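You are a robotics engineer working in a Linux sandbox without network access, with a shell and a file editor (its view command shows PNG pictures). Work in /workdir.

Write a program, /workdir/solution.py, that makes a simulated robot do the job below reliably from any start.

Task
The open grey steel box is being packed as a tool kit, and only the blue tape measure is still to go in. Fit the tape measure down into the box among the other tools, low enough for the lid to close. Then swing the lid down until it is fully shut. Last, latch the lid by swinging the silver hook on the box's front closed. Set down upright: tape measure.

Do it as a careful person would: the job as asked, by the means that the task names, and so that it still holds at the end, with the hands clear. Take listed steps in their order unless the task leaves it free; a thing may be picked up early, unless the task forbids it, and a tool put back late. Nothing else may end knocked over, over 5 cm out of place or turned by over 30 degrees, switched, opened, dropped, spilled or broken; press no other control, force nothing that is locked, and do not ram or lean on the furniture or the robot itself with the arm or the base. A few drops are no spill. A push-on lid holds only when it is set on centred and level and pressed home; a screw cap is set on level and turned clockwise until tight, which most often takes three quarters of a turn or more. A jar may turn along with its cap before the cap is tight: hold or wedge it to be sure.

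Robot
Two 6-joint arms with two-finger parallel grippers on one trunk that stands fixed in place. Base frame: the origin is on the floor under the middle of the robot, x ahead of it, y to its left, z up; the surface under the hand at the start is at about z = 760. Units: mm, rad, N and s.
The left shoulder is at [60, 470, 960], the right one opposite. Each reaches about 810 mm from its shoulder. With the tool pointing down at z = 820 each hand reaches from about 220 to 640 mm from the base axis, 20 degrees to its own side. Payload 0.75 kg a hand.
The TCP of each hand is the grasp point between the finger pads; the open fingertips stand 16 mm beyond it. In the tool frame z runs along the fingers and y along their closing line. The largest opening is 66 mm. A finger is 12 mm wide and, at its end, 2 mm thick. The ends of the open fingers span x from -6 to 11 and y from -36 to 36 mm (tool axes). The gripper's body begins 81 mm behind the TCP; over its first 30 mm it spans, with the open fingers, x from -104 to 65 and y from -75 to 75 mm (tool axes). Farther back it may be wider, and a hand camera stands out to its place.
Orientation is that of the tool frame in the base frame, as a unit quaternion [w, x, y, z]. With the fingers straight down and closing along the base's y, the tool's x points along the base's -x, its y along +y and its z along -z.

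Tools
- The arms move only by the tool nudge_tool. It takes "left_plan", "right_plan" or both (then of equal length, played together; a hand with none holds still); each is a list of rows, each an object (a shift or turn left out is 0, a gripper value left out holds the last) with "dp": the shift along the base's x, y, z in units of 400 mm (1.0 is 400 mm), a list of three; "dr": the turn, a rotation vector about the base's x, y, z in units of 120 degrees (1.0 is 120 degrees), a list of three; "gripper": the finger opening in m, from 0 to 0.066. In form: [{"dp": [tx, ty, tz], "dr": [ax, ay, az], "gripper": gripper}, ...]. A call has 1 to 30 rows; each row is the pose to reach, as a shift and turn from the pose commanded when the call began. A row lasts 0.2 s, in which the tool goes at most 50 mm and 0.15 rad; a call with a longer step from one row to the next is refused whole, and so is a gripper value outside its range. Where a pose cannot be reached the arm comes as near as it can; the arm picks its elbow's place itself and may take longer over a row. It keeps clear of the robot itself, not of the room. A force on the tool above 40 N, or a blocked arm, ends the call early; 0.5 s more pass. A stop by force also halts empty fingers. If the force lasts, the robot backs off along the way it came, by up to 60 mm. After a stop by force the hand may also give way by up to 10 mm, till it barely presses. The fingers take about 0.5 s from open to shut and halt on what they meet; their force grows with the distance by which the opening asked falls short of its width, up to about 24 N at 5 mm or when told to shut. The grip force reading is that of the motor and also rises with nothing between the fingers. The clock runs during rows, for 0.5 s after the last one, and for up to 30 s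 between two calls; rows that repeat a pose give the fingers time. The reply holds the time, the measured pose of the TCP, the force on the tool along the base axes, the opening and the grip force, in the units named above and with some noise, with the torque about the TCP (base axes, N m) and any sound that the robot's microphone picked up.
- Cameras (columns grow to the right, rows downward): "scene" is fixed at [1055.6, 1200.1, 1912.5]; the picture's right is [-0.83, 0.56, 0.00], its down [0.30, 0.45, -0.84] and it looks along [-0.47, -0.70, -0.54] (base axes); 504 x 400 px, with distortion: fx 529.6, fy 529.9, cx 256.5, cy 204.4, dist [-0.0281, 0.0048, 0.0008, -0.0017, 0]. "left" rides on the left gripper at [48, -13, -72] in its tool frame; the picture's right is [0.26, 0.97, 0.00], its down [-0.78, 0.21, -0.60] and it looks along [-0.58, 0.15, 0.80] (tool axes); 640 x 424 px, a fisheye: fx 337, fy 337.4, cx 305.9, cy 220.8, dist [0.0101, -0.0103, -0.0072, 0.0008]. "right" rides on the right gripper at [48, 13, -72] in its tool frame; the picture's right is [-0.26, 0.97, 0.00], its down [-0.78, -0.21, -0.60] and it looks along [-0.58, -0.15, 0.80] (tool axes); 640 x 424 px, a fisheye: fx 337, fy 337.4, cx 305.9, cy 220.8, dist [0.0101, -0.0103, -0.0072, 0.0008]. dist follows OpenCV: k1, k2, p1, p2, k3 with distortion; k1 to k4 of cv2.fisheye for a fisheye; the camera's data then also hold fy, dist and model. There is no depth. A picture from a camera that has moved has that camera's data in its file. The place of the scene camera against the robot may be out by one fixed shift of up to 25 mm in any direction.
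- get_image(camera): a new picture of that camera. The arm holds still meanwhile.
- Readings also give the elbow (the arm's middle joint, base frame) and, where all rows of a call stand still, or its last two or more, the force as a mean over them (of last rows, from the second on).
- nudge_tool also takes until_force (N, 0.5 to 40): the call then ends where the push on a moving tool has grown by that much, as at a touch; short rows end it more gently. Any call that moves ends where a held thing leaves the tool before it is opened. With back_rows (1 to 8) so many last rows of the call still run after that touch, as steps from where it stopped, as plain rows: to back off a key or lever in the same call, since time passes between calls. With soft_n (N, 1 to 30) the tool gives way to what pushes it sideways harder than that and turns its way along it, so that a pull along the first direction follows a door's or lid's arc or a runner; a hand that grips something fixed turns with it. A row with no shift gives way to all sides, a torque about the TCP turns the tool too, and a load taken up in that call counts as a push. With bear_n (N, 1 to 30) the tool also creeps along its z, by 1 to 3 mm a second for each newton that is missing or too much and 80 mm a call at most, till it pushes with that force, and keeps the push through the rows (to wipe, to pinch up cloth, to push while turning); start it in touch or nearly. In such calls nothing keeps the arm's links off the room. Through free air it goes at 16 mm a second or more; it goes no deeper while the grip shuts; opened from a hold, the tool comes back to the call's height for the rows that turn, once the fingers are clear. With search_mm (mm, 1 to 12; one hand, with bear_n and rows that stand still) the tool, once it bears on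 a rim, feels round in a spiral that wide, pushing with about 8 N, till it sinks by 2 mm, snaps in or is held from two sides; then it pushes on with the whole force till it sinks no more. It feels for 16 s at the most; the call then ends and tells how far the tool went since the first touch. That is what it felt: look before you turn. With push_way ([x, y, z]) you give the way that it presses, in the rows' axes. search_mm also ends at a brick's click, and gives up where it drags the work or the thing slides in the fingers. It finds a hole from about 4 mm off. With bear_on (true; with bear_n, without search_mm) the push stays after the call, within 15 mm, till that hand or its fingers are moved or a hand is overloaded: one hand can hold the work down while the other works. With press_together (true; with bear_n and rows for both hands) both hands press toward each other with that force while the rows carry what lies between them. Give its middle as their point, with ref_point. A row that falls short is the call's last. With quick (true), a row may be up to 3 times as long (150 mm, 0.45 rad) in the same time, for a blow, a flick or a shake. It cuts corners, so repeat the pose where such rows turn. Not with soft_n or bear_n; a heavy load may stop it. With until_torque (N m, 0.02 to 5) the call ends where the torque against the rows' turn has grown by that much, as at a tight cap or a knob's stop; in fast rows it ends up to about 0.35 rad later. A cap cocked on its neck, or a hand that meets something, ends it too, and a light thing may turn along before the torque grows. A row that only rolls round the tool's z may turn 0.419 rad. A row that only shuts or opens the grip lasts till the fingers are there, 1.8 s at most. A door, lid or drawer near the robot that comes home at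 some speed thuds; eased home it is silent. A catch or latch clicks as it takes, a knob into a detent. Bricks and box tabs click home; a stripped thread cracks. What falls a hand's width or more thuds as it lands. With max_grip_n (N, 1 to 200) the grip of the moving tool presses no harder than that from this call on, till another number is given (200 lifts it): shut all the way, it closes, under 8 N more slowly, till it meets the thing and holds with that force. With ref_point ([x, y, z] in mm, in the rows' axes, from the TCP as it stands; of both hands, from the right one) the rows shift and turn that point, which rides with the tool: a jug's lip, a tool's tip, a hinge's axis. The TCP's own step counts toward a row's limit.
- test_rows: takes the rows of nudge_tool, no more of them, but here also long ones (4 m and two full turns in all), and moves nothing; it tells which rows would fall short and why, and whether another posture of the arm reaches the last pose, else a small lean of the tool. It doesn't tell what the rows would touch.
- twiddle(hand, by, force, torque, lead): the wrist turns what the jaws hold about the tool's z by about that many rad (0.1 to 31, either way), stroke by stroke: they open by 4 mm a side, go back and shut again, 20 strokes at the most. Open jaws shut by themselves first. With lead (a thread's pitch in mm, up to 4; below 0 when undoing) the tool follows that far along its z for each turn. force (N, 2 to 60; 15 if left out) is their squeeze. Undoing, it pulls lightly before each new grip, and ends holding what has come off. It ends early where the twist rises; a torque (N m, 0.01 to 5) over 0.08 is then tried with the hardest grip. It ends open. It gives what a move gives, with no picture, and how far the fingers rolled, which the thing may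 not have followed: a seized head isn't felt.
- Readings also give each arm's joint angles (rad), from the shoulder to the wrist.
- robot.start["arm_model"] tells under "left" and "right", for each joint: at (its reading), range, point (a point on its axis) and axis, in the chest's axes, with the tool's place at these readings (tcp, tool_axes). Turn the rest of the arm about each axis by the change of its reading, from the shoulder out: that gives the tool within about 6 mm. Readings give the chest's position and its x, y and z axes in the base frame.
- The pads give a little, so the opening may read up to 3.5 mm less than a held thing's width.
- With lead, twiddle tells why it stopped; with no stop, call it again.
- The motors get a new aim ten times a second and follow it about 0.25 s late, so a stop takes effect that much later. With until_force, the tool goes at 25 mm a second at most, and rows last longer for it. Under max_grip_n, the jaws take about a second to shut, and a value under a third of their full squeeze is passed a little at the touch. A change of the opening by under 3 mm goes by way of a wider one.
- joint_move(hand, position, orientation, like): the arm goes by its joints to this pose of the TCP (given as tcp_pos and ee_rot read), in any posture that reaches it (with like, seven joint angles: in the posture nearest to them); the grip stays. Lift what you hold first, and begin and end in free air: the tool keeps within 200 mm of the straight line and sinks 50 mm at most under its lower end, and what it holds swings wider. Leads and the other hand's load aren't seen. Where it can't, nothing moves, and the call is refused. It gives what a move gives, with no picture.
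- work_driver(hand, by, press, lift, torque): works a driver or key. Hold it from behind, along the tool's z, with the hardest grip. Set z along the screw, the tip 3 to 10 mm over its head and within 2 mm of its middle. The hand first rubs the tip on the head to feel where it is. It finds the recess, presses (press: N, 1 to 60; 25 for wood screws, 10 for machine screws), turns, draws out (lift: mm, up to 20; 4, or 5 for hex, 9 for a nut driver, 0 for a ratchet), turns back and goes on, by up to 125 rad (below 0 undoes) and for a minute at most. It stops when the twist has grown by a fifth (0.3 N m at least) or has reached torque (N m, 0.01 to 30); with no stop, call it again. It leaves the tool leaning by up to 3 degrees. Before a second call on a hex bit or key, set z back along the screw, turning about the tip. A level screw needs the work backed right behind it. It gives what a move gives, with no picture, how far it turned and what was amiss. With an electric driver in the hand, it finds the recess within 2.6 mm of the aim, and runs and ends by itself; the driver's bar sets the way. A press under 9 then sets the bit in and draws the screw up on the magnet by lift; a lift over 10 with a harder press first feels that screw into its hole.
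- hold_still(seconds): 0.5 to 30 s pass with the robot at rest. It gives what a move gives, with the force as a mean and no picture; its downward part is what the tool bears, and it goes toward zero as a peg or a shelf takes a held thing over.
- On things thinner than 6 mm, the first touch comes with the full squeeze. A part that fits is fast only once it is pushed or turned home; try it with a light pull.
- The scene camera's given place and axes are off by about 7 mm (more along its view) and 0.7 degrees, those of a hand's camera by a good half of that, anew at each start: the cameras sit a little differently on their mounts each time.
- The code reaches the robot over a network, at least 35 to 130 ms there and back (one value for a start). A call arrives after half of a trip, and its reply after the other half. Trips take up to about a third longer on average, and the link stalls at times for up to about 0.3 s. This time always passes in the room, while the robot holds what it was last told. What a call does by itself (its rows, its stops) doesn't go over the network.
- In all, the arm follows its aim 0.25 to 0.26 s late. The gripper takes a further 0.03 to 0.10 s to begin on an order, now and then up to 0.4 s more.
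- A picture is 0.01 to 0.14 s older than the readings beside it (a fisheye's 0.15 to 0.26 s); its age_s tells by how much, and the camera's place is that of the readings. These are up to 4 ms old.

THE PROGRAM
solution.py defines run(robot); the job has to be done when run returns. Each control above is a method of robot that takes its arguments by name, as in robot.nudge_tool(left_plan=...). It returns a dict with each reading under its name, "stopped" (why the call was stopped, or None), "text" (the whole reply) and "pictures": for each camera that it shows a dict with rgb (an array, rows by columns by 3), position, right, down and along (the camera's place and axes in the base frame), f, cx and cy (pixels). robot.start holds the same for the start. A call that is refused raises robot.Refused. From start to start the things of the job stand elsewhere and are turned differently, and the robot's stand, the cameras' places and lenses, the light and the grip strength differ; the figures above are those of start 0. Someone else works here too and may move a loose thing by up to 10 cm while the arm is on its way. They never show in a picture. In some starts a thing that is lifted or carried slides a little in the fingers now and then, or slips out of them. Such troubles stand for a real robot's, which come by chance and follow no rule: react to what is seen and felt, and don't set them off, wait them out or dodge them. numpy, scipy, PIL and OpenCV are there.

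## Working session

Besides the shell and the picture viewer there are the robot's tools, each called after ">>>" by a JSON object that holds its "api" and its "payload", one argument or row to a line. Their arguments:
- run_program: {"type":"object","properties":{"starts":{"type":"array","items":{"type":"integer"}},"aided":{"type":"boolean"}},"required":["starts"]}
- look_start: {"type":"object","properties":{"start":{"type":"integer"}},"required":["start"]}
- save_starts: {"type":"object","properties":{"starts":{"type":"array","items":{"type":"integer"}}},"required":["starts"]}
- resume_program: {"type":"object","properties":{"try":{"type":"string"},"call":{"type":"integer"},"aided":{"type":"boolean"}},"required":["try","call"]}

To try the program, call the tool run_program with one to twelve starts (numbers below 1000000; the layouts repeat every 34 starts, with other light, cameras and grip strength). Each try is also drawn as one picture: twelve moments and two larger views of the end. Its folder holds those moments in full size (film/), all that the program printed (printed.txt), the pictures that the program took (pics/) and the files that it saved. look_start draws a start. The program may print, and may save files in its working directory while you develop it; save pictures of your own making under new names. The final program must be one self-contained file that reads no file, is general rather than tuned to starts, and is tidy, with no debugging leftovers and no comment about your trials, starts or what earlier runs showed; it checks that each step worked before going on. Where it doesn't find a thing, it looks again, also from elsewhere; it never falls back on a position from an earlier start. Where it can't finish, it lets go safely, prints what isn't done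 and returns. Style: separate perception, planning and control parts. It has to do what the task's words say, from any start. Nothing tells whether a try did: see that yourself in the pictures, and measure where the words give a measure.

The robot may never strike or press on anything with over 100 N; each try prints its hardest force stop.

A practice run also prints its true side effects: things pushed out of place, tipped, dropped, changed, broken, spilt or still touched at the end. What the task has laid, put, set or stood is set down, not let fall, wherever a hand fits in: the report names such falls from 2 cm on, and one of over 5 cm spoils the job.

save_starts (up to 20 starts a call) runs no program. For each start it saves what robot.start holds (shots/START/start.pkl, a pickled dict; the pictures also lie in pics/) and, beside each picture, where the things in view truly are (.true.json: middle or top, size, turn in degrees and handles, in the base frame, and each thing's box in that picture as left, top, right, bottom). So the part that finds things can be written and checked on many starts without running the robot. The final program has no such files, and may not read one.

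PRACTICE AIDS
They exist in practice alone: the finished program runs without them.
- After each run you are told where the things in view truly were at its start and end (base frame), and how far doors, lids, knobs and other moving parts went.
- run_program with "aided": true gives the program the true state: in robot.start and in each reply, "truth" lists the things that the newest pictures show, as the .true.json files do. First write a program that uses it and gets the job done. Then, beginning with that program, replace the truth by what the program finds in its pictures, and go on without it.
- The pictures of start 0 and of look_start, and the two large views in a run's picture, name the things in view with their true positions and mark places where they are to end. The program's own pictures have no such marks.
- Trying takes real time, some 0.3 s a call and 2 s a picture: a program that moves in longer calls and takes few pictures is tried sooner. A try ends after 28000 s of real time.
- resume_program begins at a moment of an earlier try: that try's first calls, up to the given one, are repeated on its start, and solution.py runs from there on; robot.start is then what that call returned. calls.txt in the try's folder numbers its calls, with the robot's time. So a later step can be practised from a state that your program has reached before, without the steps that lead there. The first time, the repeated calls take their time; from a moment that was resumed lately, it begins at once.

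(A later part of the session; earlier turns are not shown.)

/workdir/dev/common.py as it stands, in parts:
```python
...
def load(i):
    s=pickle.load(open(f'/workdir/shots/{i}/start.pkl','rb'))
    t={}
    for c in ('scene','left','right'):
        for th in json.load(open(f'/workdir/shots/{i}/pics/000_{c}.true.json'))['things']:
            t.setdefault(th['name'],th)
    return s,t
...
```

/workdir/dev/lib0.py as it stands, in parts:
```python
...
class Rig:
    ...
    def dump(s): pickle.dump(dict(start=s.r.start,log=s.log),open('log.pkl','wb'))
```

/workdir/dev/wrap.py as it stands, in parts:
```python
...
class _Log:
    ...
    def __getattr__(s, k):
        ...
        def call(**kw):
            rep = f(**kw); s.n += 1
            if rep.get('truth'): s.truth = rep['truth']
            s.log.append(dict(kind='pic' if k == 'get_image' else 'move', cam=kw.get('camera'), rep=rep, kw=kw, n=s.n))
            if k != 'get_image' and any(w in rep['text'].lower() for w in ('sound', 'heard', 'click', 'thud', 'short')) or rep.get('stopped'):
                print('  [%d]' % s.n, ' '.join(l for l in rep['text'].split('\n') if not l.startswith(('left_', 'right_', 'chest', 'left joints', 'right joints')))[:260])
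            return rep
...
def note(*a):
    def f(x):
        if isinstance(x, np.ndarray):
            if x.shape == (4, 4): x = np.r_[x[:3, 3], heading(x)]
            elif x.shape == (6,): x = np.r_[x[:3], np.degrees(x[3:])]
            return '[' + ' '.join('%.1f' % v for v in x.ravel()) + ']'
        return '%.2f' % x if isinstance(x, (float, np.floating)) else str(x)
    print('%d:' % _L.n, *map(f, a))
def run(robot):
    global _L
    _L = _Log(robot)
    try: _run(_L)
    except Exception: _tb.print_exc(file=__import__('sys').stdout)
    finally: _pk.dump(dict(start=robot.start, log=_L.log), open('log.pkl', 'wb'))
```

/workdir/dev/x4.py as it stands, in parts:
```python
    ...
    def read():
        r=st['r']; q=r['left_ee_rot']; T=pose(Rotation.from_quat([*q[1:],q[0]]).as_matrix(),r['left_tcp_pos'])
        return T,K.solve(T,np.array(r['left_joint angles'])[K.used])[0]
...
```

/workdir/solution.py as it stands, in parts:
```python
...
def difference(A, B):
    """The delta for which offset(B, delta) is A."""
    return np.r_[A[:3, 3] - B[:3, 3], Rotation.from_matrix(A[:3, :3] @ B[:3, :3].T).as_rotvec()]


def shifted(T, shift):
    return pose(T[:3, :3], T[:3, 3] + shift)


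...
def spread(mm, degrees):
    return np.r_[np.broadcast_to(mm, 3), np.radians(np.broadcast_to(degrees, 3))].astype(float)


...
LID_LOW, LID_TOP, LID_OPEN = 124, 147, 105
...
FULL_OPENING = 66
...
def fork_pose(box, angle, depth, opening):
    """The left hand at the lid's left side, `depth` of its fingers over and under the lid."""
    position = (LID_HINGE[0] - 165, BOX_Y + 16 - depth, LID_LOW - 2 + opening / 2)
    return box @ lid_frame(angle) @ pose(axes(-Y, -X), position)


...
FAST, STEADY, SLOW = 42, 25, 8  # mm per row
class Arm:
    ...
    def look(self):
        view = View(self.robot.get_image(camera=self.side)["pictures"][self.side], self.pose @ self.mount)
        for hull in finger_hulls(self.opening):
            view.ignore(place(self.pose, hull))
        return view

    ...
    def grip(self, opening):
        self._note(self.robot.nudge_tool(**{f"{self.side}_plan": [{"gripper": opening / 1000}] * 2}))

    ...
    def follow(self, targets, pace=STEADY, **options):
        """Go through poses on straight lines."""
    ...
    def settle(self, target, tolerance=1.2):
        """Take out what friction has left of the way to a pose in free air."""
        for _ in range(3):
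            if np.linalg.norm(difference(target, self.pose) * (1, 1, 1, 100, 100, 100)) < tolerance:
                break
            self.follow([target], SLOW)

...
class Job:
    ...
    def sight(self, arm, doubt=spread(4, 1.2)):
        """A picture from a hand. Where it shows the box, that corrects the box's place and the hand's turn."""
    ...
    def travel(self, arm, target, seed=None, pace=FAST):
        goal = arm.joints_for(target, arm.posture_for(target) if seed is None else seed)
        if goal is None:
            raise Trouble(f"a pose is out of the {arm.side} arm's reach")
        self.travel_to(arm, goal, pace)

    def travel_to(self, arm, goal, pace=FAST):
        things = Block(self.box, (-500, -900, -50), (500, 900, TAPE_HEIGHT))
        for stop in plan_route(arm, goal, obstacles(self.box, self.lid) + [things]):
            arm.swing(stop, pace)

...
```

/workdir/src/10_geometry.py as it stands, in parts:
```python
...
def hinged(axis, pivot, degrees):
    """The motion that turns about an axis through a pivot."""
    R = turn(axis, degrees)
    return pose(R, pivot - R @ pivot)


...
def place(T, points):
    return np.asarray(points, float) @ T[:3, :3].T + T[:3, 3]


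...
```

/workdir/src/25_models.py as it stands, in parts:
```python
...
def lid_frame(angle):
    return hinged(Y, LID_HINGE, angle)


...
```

View /workdir/viz/a.png

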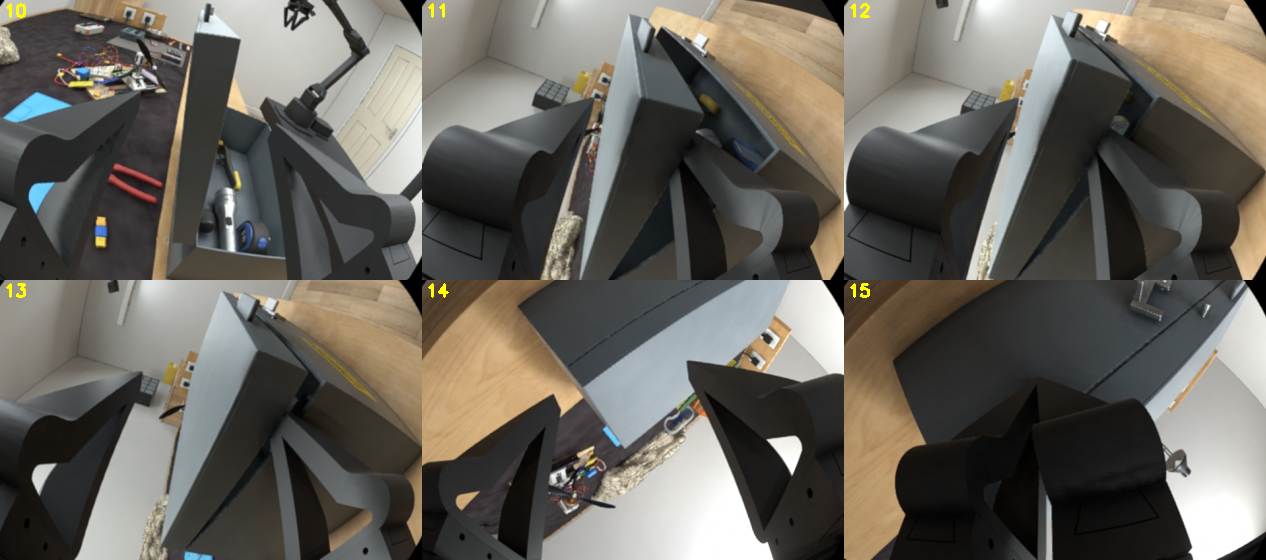

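```bash
cd /workdir; python3 - <<'E'
p='/workdir/dev/wrap.py'; s=open(p).read()
s=s.replace('''            rep = f(**kw); s.n += 1
''','''            if _J: s.snap[s.n] = _state()
            rep = f(**kw); s.n += 1
''')
s=s.replace("s.n = 0\n","s.n = 0; s.snap = {}\n")
s=s.replace('''def run(robot):
    global _L''','''_J = []
def _state():
    j = _J[0]
    return _pk.dumps(dict(job={k: v for k, v in vars(j).items() if isinstance(v, (int, float, np.ndarray))}, **{h: {k: v for k, v in vars(getattr(j, h)).items() if k not in ('robot', 'chain')} for h in ('left', 'right')}))
_init = Job.__init__
def _init2(self, robot): _init(self, robot); _J[:] = [self]
Job.__init__ = _init2
def resume(robot, name, n):
    import glob
    d = _pk.load(open(glob.glob('/workdir/runs/%s*' % name)[0] + '/log.pkl', 'rb')); robot.start = d['start']; robot.n = n
    j = Job(robot); st = _pk.loads(d['snap'][n]); vars(j).update(st['job']); vars(j.left).update(st['left']); vars(j.right).update(st['right'])
    return j
def tr():
    t = _L.truth or []; t = t['things'] if isinstance(t, dict) else t; t = {x['name']: x for x in t}
    return ' '.join('%s %s' % (k[-4:], t[k].get('now', t[k].get('centre', [0])[:2])) for k in ('steel battery box', 'battery box lid', 'battery box hook') if k in t)
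def run(robot):
    global _L''')
s=s.replace("_pk.dump(dict(start=robot.start, log=_L.log), open('log.pkl', 'wb'))","_pk.dump(dict(start=_L.start, log=_L.log, snap={**_L.snap, **({_L.n: _state()} if _J else {})}), open('log.pkl', 'wb'))")
open(p,'w').write(s)
E
cat > dev/mk.sh <<'E'
#!/bin/bash
# mk.sh [extra file]: development build
cd /workdir
cat src/*.py "$@" dev/wrap.py > solution.py
python3 -m py_compile solution.py
E
cat > dev/e1.py <<'E'

def shut_lid(self):
        arm, depth, gap = self.left, 30, 36
        self.travel(arm, fork_pose(self.box, LID_OPEN - 7, -70, FULL_OPENING), seed=np.array([0.16, 0.72, 1.22, 1.63, 1.42, 1.46]))
        self.sight(arm, spread(7, 2.5))
        arm.settle(fork_pose(self.box, LID_OPEN - 7, -25, FULL_OPENING), 3)
        self.sight(arm)
        arm.follow([fork_pose(self.box, LID_OPEN - 7, depth, FULL_OPENING)], 12)
        arm.grip(gap)
        arm.follow([fork_pose(self.box, angle, depth, gap) for angle in range(LID_OPEN - 9, 11, -4)], 12)
        self.lid = 12
        self.sight(arm, spread(6, 2))
        for d in (26, 22, 18, 14, 10, 7):
            T = fork_pose(self.box, 9, d, gap); arm.follow([T], SLOW); arm.look(); note(d, difference(arm.pose, T), arm.opening, tr())
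        for a in (7, 5, 4, 3):
            T = fork_pose(self.box, a, 7, gap); arm.follow([T], SLOW); arm.look(); note(a, difference(arm.pose, T), arm.opening, tr())
        for d in (4, 2, 0, -3, -10):
            T = fork_pose(self.box, 3, d, gap); arm.follow([T], SLOW); arm.look(); note(d, difference(arm.pose, T), arm.opening, tr())
        self.lid = 0
        arm.follow([shifted(arm.pose, self.box[:3, :3] @ (0, 50, 10))], 12)
        arm.grip(FULL_OPENING)
        self.sight(arm)
        self.travel_to(arm, arm.home)
Job.shut_lid = shut_lid
E
dev/mk.sh dev/e1.py
```

```text
(no output)
```

>>> {"api": "run_program", "payload": {
  "starts": [0],
  "aided": true
}}

```text
start 0: the program ran to its end; ended at 128 s after 87 calls; force stops 0; side effects: safe box was pushed out of place; safe box is still touched; picture: runs/011_start0/film.png
truly, at the start (base frame, mm): tape measure middle [352.0, 261.0, 793.0], turned 120.0 degrees; safe box top [420.0, 0.0, 764.0], turned -90.0 degrees; battery box lid middle [568.0, 1.0, 980.0], turned to 105.0 degrees (shut 0.0, open 105.0); battery box hook middle [311.0, -26.0, 857.0], turned to 70.0 degrees (shut 0.0, open 70.0); sanding block middle [400.0, 410.0, 775.0], turned -90.0 degrees
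truly, at the end (base frame, mm): tape measure middle [370.0, 204.0, 797.0], turned 87.0 degrees; safe box top [404.0, 82.0, 764.0], turned -92.0 degrees; battery box lid middle [402.0, 84.0, 904.0], turned to -0.0 degrees (shut 0.0, open 105.0); battery box hook middle [294.0, 61.0, 857.0], turned to 70.0 degrees (shut 0.0, open 70.0); steel battery box middle [404.0, 82.0, 821.0], turned -92.0 degrees; torch middle [408.0, 172.0, 786.0], turned -93.0 degrees; pliers middle [635.0, 17.0, 768.0], turned -8.0 degrees; sanding block middle [400.0, 410.0, 775.0], turned -90.0 degrees; plug adapter middle [631.0, 147.0, 764.0], turned -75.0 degrees; black propeller middle [661.0, -297.0, 874.0], turned -134.0 degrees
truly, parts that move: battery box lid turns from 0 (shut) to 105 (open) degrees: 105 at the start, -0 to 105 on the way, -0 at the end; battery box hook turns from 0 (shut) to 70 (open) degrees: 70 at the start, 70 to 70 on the way, 70 at the end
22: sight 0.70 112 [416.7 -2.8 760.9 -0.1] [2.5 -2.7 0.8]
22: track [0.4 -1.0 49.9 -0.4] 0.45
22: held [-0.4 -0.9 16.4] 1.00 31.90
24: above 112 [-0.7 -0.8 -1.0 -0.3 0.1 -0.1]
25: sight 0.78 101 [417.2 0.3 763.0 -0.1] [2.7 -2.6 -0.1]
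25: track [0.5 -1.1 49.9 -0.4] 0.46
25: held [-0.3 -0.9 16.4] 0.95 31.90
26: above 55 [0.5 1.7 1.2 0.5 -0.1 -0.2]
27: sight 0.75 69 [417.7 1.3 760.9 -0.1] [2.5 -2.9 -0.5]
27: track [0.4 -1.2 49.9 -0.4] 0.46
27: held [-0.4 -1.0 16.3] 1.11 31.90
28: above 10 [-1.9 -0.1 -0.2 -0.5 -0.0 0.2]
29: creep [0.0 0.1 -3.7 0.2 0.2 0.0]
30: creep [0.6 -0.5 -5.8 -0.1 0.1 -0.1]
31: creep [1.0 -0.5 -6.1 -0.2 0.0 -0.1]
32: creep [1.1 -0.5 -6.1 -0.2 -0.2 -0.0]
32: down [-39.0 119.0 7.7 90.2]
37: sight 0.64 205 [421.2 4.7 767.6 -0.1] [2.9 -3.8 -0.0]
37: track [381.4 123.6 771.8 89.7] 0.46
37: stands [-40.1 118.8 4.2 89.8]
41: sight 0.69 219 [428.6 11.8 767.3 -0.1] [3.1 1.2 -2.6]
43: sight 0.71 177 [428.2 11.2 768.8 -0.1] [3.2 1.3 -2.9]
48: sight 0.63 188 [435.8 11.2 768.4 -0.1] [1.9 0.6 -4.3]
50: 26 [-1.2 -0.6 -1.8 0.2 0.0 -0.2] 36.30  box [420.0, 0.0]  lid 8.0 hook 70.0
52: 22 [-1.0 -1.8 -2.4 0.3 0.0 -0.3] 36.30  box [420.0, 1.0]  lid 7.9 hook 70.0
54: 18 [2.5 1.9 1.6 -0.1 -0.1 0.1] 36.50  box [420.0, 1.0]  lid 9.5 hook 70.0
56: 14 [1.6 0.3 1.7 -0.2 -0.7 0.2] 36.50  box [420.0, 1.0]  lid 9.6 hook 70.0
58: 10 [0.2 -1.4 0.3 -0.1 -0.1 0.0] 36.50  box [419.0, 3.0]  lid 9.2 hook 70.0
60: 7 [-1.3 1.3 -1.3 -0.1 0.2 0.0] 36.50  box [417.0, 9.0]  lid 8.7 hook 70.0
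62: 7 [-0.6 1.0 1.6 0.0 0.3 -0.3] 36.50  box [417.0, 9.0]  lid 7.8 hook 70.0
64: 5 [-1.0 0.9 -1.7 0.1 0.1 -0.1] 36.50  box [417.0, 9.0]  lid 4.6 hook 70.0
66: 4 [1.2 0.9 0.0 -0.2 0.3 0.6] 36.50  box [417.0, 9.0]  lid 4.3 hook 70.0
68: 3 [1.5 0.4 0.8 -0.0 -0.2 0.1] 36.60  box [417.0, 9.0]  lid 3.5 hook 70.0
70: 4 [0.2 -1.7 -0.6 -0.2 -0.5 0.1] 36.60  box [417.0, 9.0]  lid 3.0 hook 70.0
72: 2 [-1.4 -1.4 0.1 -0.0 0.4 -0.3] 36.60  box [416.0, 12.0]  lid 3.3 hook 70.0
74: 0 [-1.6 -1.2 0.8 -0.0 -0.1 -0.5] 36.60  box [415.0, 14.0]  lid 3.5 hook 70.0
76: -3 [-1.7 -0.2 -0.5 0.1 -0.1 -0.4] 36.60  box [415.0, 17.0]  lid 3.2 hook 70.0
78: -10 [-0.5 -0.4 -0.6 0.2 0.3 -0.0] 36.40  box [414.0, 24.0]  lid 3.1 hook 70.0
81: sight 0.35 115 [435.8 11.2 768.4 -0.1] [1.9 0.6 -4.3]
  [82] time_s: 117.4 heard: thud
84: sight 0.24 64 [435.8 11.2 768.4 -0.1] [0.0 0.0 0.0]
84: hook (68, np.float64(0.06663525749753706))
87: sight 0.40 61 [435.8 11.2 768.4 -0.1] [0.0 0.0 0.0]
87: hook (56, np.float64(0.09856693067744576))
```

```bash
cd /workdir; cat > dev/e2.py <<'E'

def run(robot):
    self = resume(robot, '011', 48); arm = self.left; gap = 50; box0 = self.box
    def fk(a, d, roll, pitch, gap=gap):
        T = fork_pose(self.box, a, d, gap); L = self.box @ lid_frame(a); p = place(L, (102 - 165, 194, 122))
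        return hinged(L[:3, 0], p, pitch) @ hinged(L[:3, 1], p, roll) @ T
    arm.follow([fk(16, 30, 0, 0, 36)], SLOW); arm.grip(gap); arm.follow([fk(14, 30, 0, 0)], SLOW)
    for roll, pitch in ((20, 0), (-20, 0), (0, 25)):
        arm.follow([fk(14, 28, roll, pitch)], SLOW); out = []
        for d in (20, 15, 11, 8, 5):
            T = fk(14, d, roll, pitch); arm.follow([T], SLOW); arm.look(); note(roll, pitch, d, difference(arm.pose, T)[:3], tr())
        arm.follow([fk(14, 28, roll, pitch)], SLOW); arm.follow([fk(14, 28, 0, 0)], SLOW); self.lid = 14; self.sight(arm, spread(6, 2)); note(tr())
E
dev/mk.sh dev/e2.py
```

```text
(no output)
```

>>> {"api": "resume_program", "payload": {
  "try": "runs/011_start0",
  "call": 48,
  "aided": true
}}

```text
start 0: the program ran to its end; ended at 143 s after 45 calls; force stops 0; side effects: safe box lid is still touched; picture: runs/012_start0/film.png
truly, at the start (base frame, mm): tape measure middle [352.0, 261.0, 793.0], turned 120.0 degrees; safe box top [420.0, 0.0, 764.0], turned -90.0 degrees; battery box lid middle [568.0, 1.0, 980.0], turned to 105.0 degrees (shut 0.0, open 105.0); battery box hook middle [311.0, -26.0, 857.0], turned to 70.0 degrees (shut 0.0, open 70.0); sanding block middle [400.0, 410.0, 775.0], turned -90.0 degrees
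truly, at the end (base frame, mm): battery box lid middle [419.0, -6.0, 904.0], turned to -0.0 degrees (shut 0.0, open 105.0); battery box hook middle [312.0, -33.0, 857.0], turned to 70.0 degrees (shut 0.0, open 70.0); steel battery box middle [420.0, -8.0, 821.0], turned -90.0 degrees; sanding block middle [400.0, 410.0, 775.0], turned -90.0 degrees; plug adapter middle [631.0, 147.0, 764.0], turned -75.0 degrees; pliers middle [635.0, 17.0, 768.0], turned -8.0 degrees; solder reel middle [605.0, 435.0, 779.0], turned -90.0 degrees; cross screwdriver middle [770.0, 213.0, 775.0], turned 3.0 degrees
truly, parts that move: battery box lid turns from 0 (shut) to 105 (open) degrees: 105 at the start, -0 to 105 on the way, -0 at the end; battery box hook turns from 0 (shut) to 70 (open) degrees: 70 at the start, 70 to 70 on the way, 70 at the end
54: 20 0 20 [-0.7 -1.6 -0.7]  box [420.0, 0.0]  lid 14.5 hook 70.0
56: 20 0 15 [-0.3 0.5 -0.8]  box [420.0, 0.0]  lid 14.8 hook 70.0
58: 20 0 11 [-0.4 -2.5 -0.4]  box [420.0, 1.0]  lid 14.8 hook 70.0
60: 20 0 8 [-0.3 -0.1 1.1]  box [419.0, 6.0]  lid 15.3 hook 70.0
62: 20 0 5 [-0.5 -0.2 0.9]  box [418.0, 8.0]  lid 15.2 hook 70.0
65: sight 0.70 166 [433.2 19.5 765.4 -0.1] [2.1 2.2 -3.6]
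65:  box [418.0, 8.0]  lid 13.0 hook 70.0
68: -20 0 20 [-1.1 -1.5 -2.2]  box [418.0, 8.0]  lid 12.5 hook 70.0
70: -20 0 15 [0.4 0.9 1.7]  box [418.0, 8.0]  lid 14.0 hook 70.0
72: -20 0 11 [0.1 0.5 1.3]  box [418.0, 8.0]  lid 13.6 hook 70.0
74: -20 0 8 [0.2 -0.2 -0.4]  box [418.0, 8.0]  lid 13.2 hook 70.0
76: -20 0 5 [0.2 -0.0 -1.1]  box [418.0, 8.0]  lid 12.9 hook 70.0
79: sight 0.64 162 [433.4 9.4 761.8 -0.1] [2.0 3.4 -4.0]
79:  box [420.0, -2.0]  lid 11.8 hook 70.0
82: 0 25 20 [0.3 -0.6 1.4]  box [420.0, -2.0]  lid 10.3 hook 70.0
84: 0 25 15 [-0.8 0.8 -0.0]  box [420.0, -2.0]  lid 10.0 hook 70.0
86: 0 25 11 [0.3 -0.8 -0.1]  box [420.0, -2.0]  lid 10.2 hook 70.0
  [87] time_s: 136.2 heard: thud
88: 0 25 8 [1.3 2.0 2.2]  box [420.0, -2.0]  lid -0.0 hook 70.0
90: 0 25 5 [-0.0 -0.3 1.5]  box [420.0, -2.0]  lid -0.0 hook 70.0
93: sight 0.37 126 [433.4 9.4 761.8 -0.1] [2.0 3.4 -4.0]
93:  box [420.0, -8.0]  lid -0.0 hook 70.0
```

```bash
cd /workdir; wc -l src/*.py dev/*.py dev/mk.sh; cat dev/mk.sh; cat src/10_geometry.py src/25_models.py
```

```text
   114 src/10_geometry.py
   244 src/20_vision.py
   166 src/25_models.py
   130 src/30_perception.py
   111 src/40_planning.py
   150 src/50_control.py
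   217 src/60_task.py
    26 dev/ba.py
    18 dev/common.py
    24 dev/e1.py
    12 dev/e2.py
   147 dev/edge0.py
    34 dev/env.py
    10 dev/fl.py
    53 dev/g1.py
    26 dev/g2.py
    30 dev/geo0.py
    23 dev/kin.py
    45 dev/lib0.py
     7 dev/s1.py
     9 dev/show.py
     9 dev/t1.py
    13 dev/t10.py
     9 dev/t11.py
    16 dev/t12.py
    39 dev/t13.py
    33 dev/t14.py
    14 dev/t2.py
    21 dev/t3.py
    34 dev/t4.py
     9 dev/t5.py
    20 dev/t6.py
    10 dev/t7.py
    20 dev/t8.py
    23 dev/t9.py
    61 dev/tp.py
    51 dev/wrap.py
    15 dev/x1.py
    21 dev/x2.py
    27 dev/x3.py
    16 dev/x4.py
     5 dev/mk.sh
  2062 total
#!/bin/bash
# mk.sh [extra file]: development build
cd /workdir
cat src/*.py "$@" dev/wrap.py > solution.py
python3 -m py_compile solution.py
from copy import copy
from itertools import product
from typing import NamedTuple

import cv2
import numpy as np
from scipy.spatial.transform import Rotation


class Trouble(Exception):
    """A step could not be done."""


# ----------------------------------------------------------------------------
# Geometry: poses are 4 x 4 matrices, lengths are in mm
# ----------------------------------------------------------------------------

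X, Y, Z = np.eye(3)


def unit(v):
    v = np.asarray(v, float)
    return v / np.linalg.norm(v)


def turn(axis, degrees):
    return Rotation.from_rotvec(unit(axis) * np.radians(degrees)).as_matrix()


def pose(rotation=np.eye(3), position=(0, 0, 0)):
    T = np.eye(4)
    T[:3, :3] = rotation
    T[:3, 3] = position
    return T


def hinged(axis, pivot, degrees):
    """The motion that turns about an axis through a pivot."""
    R = turn(axis, degrees)
    return pose(R, pivot - R @ pivot)


def axes(z, x_hint):
    """The rotation with this z axis whose x axis lies nearest to the hint."""
    z = unit(z)
    x = unit(x_hint - z * np.dot(x_hint, z))
    return np.column_stack([x, np.cross(z, x), z])


def inverse(T):
    return pose(T[:3, :3].T, -T[:3, :3].T @ T[:3, 3])


def place(T, points):
    return np.asarray(points, float) @ T[:3, :3].T + T[:3, 3]


def offset(T, delta):
    """T shifted by delta[:3] and turned about its origin by delta[3:], in its parent's axes."""
    return pose(Rotation.from_rotvec(delta[3:]).as_matrix() @ T[:3, :3], T[:3, 3] + delta[:3])


def difference(A, B):
    """The delta for which offset(B, delta) is A."""
    return np.r_[A[:3, 3] - B[:3, 3], Rotation.from_matrix(A[:3, :3] @ B[:3, :3].T).as_rotvec()]


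def shifted(T, shift):
    return pose(T[:3, :3], T[:3, 3] + shift)


def heading(T):
    """The direction of a pose's x axis in the level plane, in degrees."""
    return float(np.degrees(np.arctan2(T[1, 0], T[0, 0])))


def spread(mm, degrees):
    return np.r_[np.broadcast_to(mm, 3), np.radians(np.broadcast_to(degrees, 3))].astype(float)


class Kinematics:
    """One arm's chain of six joints, from the robot's own arm model."""

    def __init__(self, model, chest):
        self.used = [k for k, (low, high) in enumerate(model["range"]) if high > low]
        self.zero = np.array(model["at"])[self.used]
        self.limits = np.array(model["range"])[self.used]
        self.points = place(chest, np.array(model["point"])[self.used])
        self.axes = np.array([chest[:3, :3] @ unit(model["axis"][k]) for k in self.used])
        self.tool = chest @ pose(axes(model["tool_axes"][2], model["tool_axes"][0]), model["tcp"])

    def forward(self, q):
        """The tool's pose, and the place and direction of each joint's axis."""
        T, points, directions = np.eye(4), [], []
        turns = Rotation.from_rotvec(self.axes * (q - self.zero)[:, None]).as_matrix()
        for point, axis, R in zip(self.points, self.axes, turns):
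            points.append(place(T, point))
            directions.append(T[:3, :3] @ axis)
            T = T @ pose(R, point - R @ point)
        return T @ self.tool, np.array(points), np.array(directions)

    def solve(self, target, q, margin=0.0):
        """Joint angles near q for a tool pose, and by about how many mm they miss it."""
        weight = np.r_[1, 1, 1, 200, 200, 200]
        for _ in range(40):
            T, points, directions = self.forward(q)
            error = difference(target, T) * weight
            if np.linalg.norm(error) < 0.02:
                break
            J = np.c_[np.cross(directions, T[:3, 3] - points), directions].T * weight[:, None]
            step = np.linalg.solve(J.T @ J + 20 * np.eye(6), J.T @ error)
            step *= min(1, 0.4 / np.abs(step).max())
            q = np.clip(q + step, self.limits[:, 0] + margin, self.limits[:, 1] - margin)
        return q, float(np.linalg.norm(error))


# ----------------------------------------------------------------------------
# Shapes of the things
#
# The box's frame stands in the middle of its footprint, x toward the hinge and z up.
# ----------------------------------------------------------------------------

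TABLE = 760
BOX_X, BOX_Y, RIM, WALL, FLOOR = 100, 195, 122, 3, 4
LID_LOW, LID_TOP, LID_OPEN = 124, 147, 105
LID_HINGE = np.array([102.0, 0, 124])
HOOK_PIVOT = np.array([-105.0, 0, 95])
HOOK_OPEN = 70
TAPE_LENGTH, TAPE_WIDTH, TAPE_HEIGHT = 72, 32, 67
FULL_OPENING = 66


def lid_frame(angle):
    return hinged(Y, LID_HINGE, angle)


def hook_frame(angle):
    return hinged(X, HOOK_PIVOT, angle)


def loop(corners):
    return [Edge(corners[k - 1], corners[k]) for k in range(len(corners))]


def rectangle(x, y, z):
    return loop([(-x, -y, z), (-x, y, z), (x, y, z), (x, -y, z)])


def uprights(x, y, low, high):
    return [Edge((a, b, low), (a, b, high)) for a in (-x, x) for b in (-y, y)]


def rim_edges(z):
    """A sheet's cut edge shows as a bright band from outside and as one edge from inside."""
    edges = []
    for outer, inner, out in zip(rectangle(BOX_X, BOX_Y, z), rectangle(BOX_X - WALL, BOX_Y - WALL, z), (-Y, -X, Y, X)):
        edges += [outer._replace(bright=-out, facing=out), inner._replace(bright=out, facing=out),
                  outer._replace(facing=-out)]
    return edges


def tray(frame, low, high, plate):
    """Four walls between two heights, and a plate between two others."""
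    x, y = BOX_X, BOX_Y
    return [Block(frame, (-x, -y, low), (WALL - x, y, high)), Block(frame, (x - WALL, -y, low), (x, y, high)),
            Block(frame, (-x, -y, low), (x, WALL - y, high)), Block(frame, (-x, y - WALL, low), (x, y, high)),
            Block(frame, (-x, -y, plate[0]), (x, y, plate[1]))]


def box_blocks(lid_angle):
    lid = lid_frame(lid_angle)
    return (tray(np.eye(4), 0, RIM, (-5, FLOOR)) + tray(lid, LID_LOW, LID_TOP, (LID_TOP - WALL, LID_TOP))
            + [Block(lid, (-117, 61, 138.7), (-BOX_X, 131, 142.5))])


def body_edges():
    label = loop([(-BOX_X, y, z) for y, z in ((55.3, 47), (166.2, 47), (166.2, 81.2), (55.3, 81.2))])
    return (rectangle(BOX_X, BOX_Y, 0) + uprights(BOX_X, BOX_Y, 0, RIM) + rim_edges(RIM) + label
            + rectangle(BOX_X - WALL, BOX_Y - WALL, FLOOR) + uprights(BOX_X - WALL, BOX_Y - WALL, FLOOR, RIM))


def lid_edges(angle):
    edges = rim_edges(LID_LOW) + rectangle(BOX_X, BOX_Y, LID_TOP) + uprights(BOX_X, BOX_Y, LID_LOW, LID_TOP)
    for z in (138.7, 142.5):
        edges += loop([(-BOX_X, 61, z), (-117, 61, z), (-117, 131, z), (-BOX_X, 131, z)])[1:]
    return [edge.moved(lid_frame(angle)) for edge in edges]


def hook_edges(angle):
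    plate = loop([(-107.5, y, z) for y, z in ((6, 88), (-14.5, 88), (-14, 144), (6.5, 144), (6.5, 138),
                                              (-8, 138), (-8, 101), (6, 101))])
    tab = loop([(-124, y, z) for y, z in ((-13, 116), (-13, 137), (-8.5, 137), (-8.5, 116))])
    tab += [Edge(edge.a, np.add(edge.a, 16 * X)) for edge in tab]
    return [edge.moved(hook_frame(angle)) for edge in plate + tab]


def box_model(lid_angle):
    return Wireframe(body_edges() + lid_edges(lid_angle), box_blocks(lid_angle))


def finger_model(opening):
    """The fingers' edges that a hand's camera sees, in the tool frame."""
    ends = np.array([[(7.7, 0.2, 16), (-2, 0.2, 16.3)], [(7.6, 3, 16), (18.7, 25.7, -38)],
                     [(-2, 0.2, 16.3), (-10.9, 2.6, -9.1)], [(-10.9, 2.6, -9.1), (-18.3, 4.6, -30.2)],
                     [(1.6, 2.1, -1.4), (10.3, 6.3, -45.2)], [(1.6, 2.1, -1.4), (-10.4, 5.2, -35.1)]])
    ends = ends + Y * opening / 2
    return Wireframe([Edge(*pair) for side in (1, -1) for pair in ends * (1, side, 1)], spacing=1.5)


def finger_hulls(opening):
    """The corners of each finger, in the tool frame."""
    slices = ((16, -3, 8, 0, 3), (-38, -20, 19, 4, 26), (-48, -20, 30, 4, 29), (-81, -20, 26, 0, 29))
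    corners = np.array([(x, y + opening / 2, z) for z, x0, x1, y0, y1 in slices for x in (x0, x1) for y in (y0, y1)])
    return [corners, corners * (1, -1, 1)]


# The tape measure's frame stands in the middle of its foot, x toward the button's end.
TAPE_HUB = np.array([-1.4, 0, 33.5])
BUTTON_WAY = turn(Y, -49.5) @ X


def tape_profile():
    """The corners of the case's outline, and the outward normal of the side that ends at each."""
    angles = np.arange(0, 201, 10)
    radii = np.interp(angles, range(0, 201, 40), (35.5, 35.4, 32, 31.1, 31.8, 36.4))
    corners = np.array([(-35.6, 0, 3), (-32.6, 0, 0), (33.6, 0, 0), (35.6, 0, 3), (35.6, 0, 20)]
                       + [TAPE_HUB + turn(Y, -angle) @ X * radius for angle, radius in zip(angles, radii)])
    return corners, np.array([unit(np.cross(Y, b - a)) for a, b in zip(np.roll(corners, 1, 0), corners)])


def tape_model():
    """The outline of the case as seen from any side, the blue discs on its sides and the blue button."""
    corners, normals = tape_profile()
    edges = []
    for k, (corner, normal) in enumerate(zip(corners, normals)):
        after = normals[(k + 1) % len(corners)]
        edges += [Edge(corner - 14 * Y, corner + 14 * Y, normal + after, *sides)
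                  for sides in ((normal, after), (after, normal))]
        for side in (Y, -Y):
            ends = corners[k - 1] + 15 * side, corner + 15 * side
            edges += [Edge(*ends, normal, side, normal), Edge(*ends, (0, 0, 0), normal, side)]
    spokes = np.array([turn(Y, angle) @ X for angle in range(0, 360, 10)])
    for before, out in zip(np.roll(spokes, 1, 0), spokes):
        for side in (Y, -Y):
            root, face = (TAPE_HUB + 26.4 * np.array([before, out]) + depth * side for depth in (15, 18.4))
            edges += [Edge(*root, -out, side + 0.15 * out, -out), Edge(*face, facing=side, averted=out),
                      Edge(*face, facing=out + 1.5 * side, averted=side)]
    button = loop([TAPE_HUB + 37 * BUTTON_WAY + turn(BUTTON_WAY, angle) @ Y * 9 for angle in range(0, 360, 24)])
    return Wireframe(edges + [edge._replace(facing=BUTTON_WAY) for edge in button], spacing=3)


def tape_paint():
    """Points with their normals on the tape measure's dark parts and on its blue parts."""
    dark = [(corner + y * Y, normal) for corner, normal in zip(*tape_profile()) for y in (-11, 0, 11)
            if unit(corner - TAPE_HUB) @ BUTTON_WAY < 0.88]
    blue = [(TAPE_HUB + 37 * BUTTON_WAY + turn(BUTTON_WAY, angle) @ Y * 4, BUTTON_WAY + 0.5 * Z)
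            for angle in range(0, 360, 40)]
    blue += [(TAPE_HUB + turn(Y, angle) @ X * 23 + 18 * side, side)
             for angle in range(0, 360, 30) for side in (Y, -Y)]
    return np.array(dark), np.array(blue)


def lattice(low, high, spacing):
    sides = [np.linspace(a, b, int((b - a) / spacing) + 2) for a, b in zip(low, high)]
    return np.stack(np.meshgrid(*sides), -1).reshape(-1, 3)


# The rail, the camera, the housing opposite it and the wrist, in the tool frame.
PALM = np.vstack([lattice(low, high, 14) for low, high in (
    ((-22, -75, -115), (22, 75, -81)), ((22, -28, -102), (66, 28, -68)),
    ((-104, -28, -148), (-22, 28, -98)), ((-32, -32, -230), (32, 32, -115)))])


def finger_points(opening):
    """Points along the fingers' long edges, in the tool frame."""
    slices = np.reshape(finger_hulls(opening), (2, -1, 4, 3))
    return np.linspace(slices[:, :-1], slices[:, 1:], 7).reshape(-1, 3)


TAPE_BULK = lattice((-TAPE_LENGTH / 2, -18, 0), (TAPE_LENGTH / 2, 18, TAPE_HEIGHT), 20)
```

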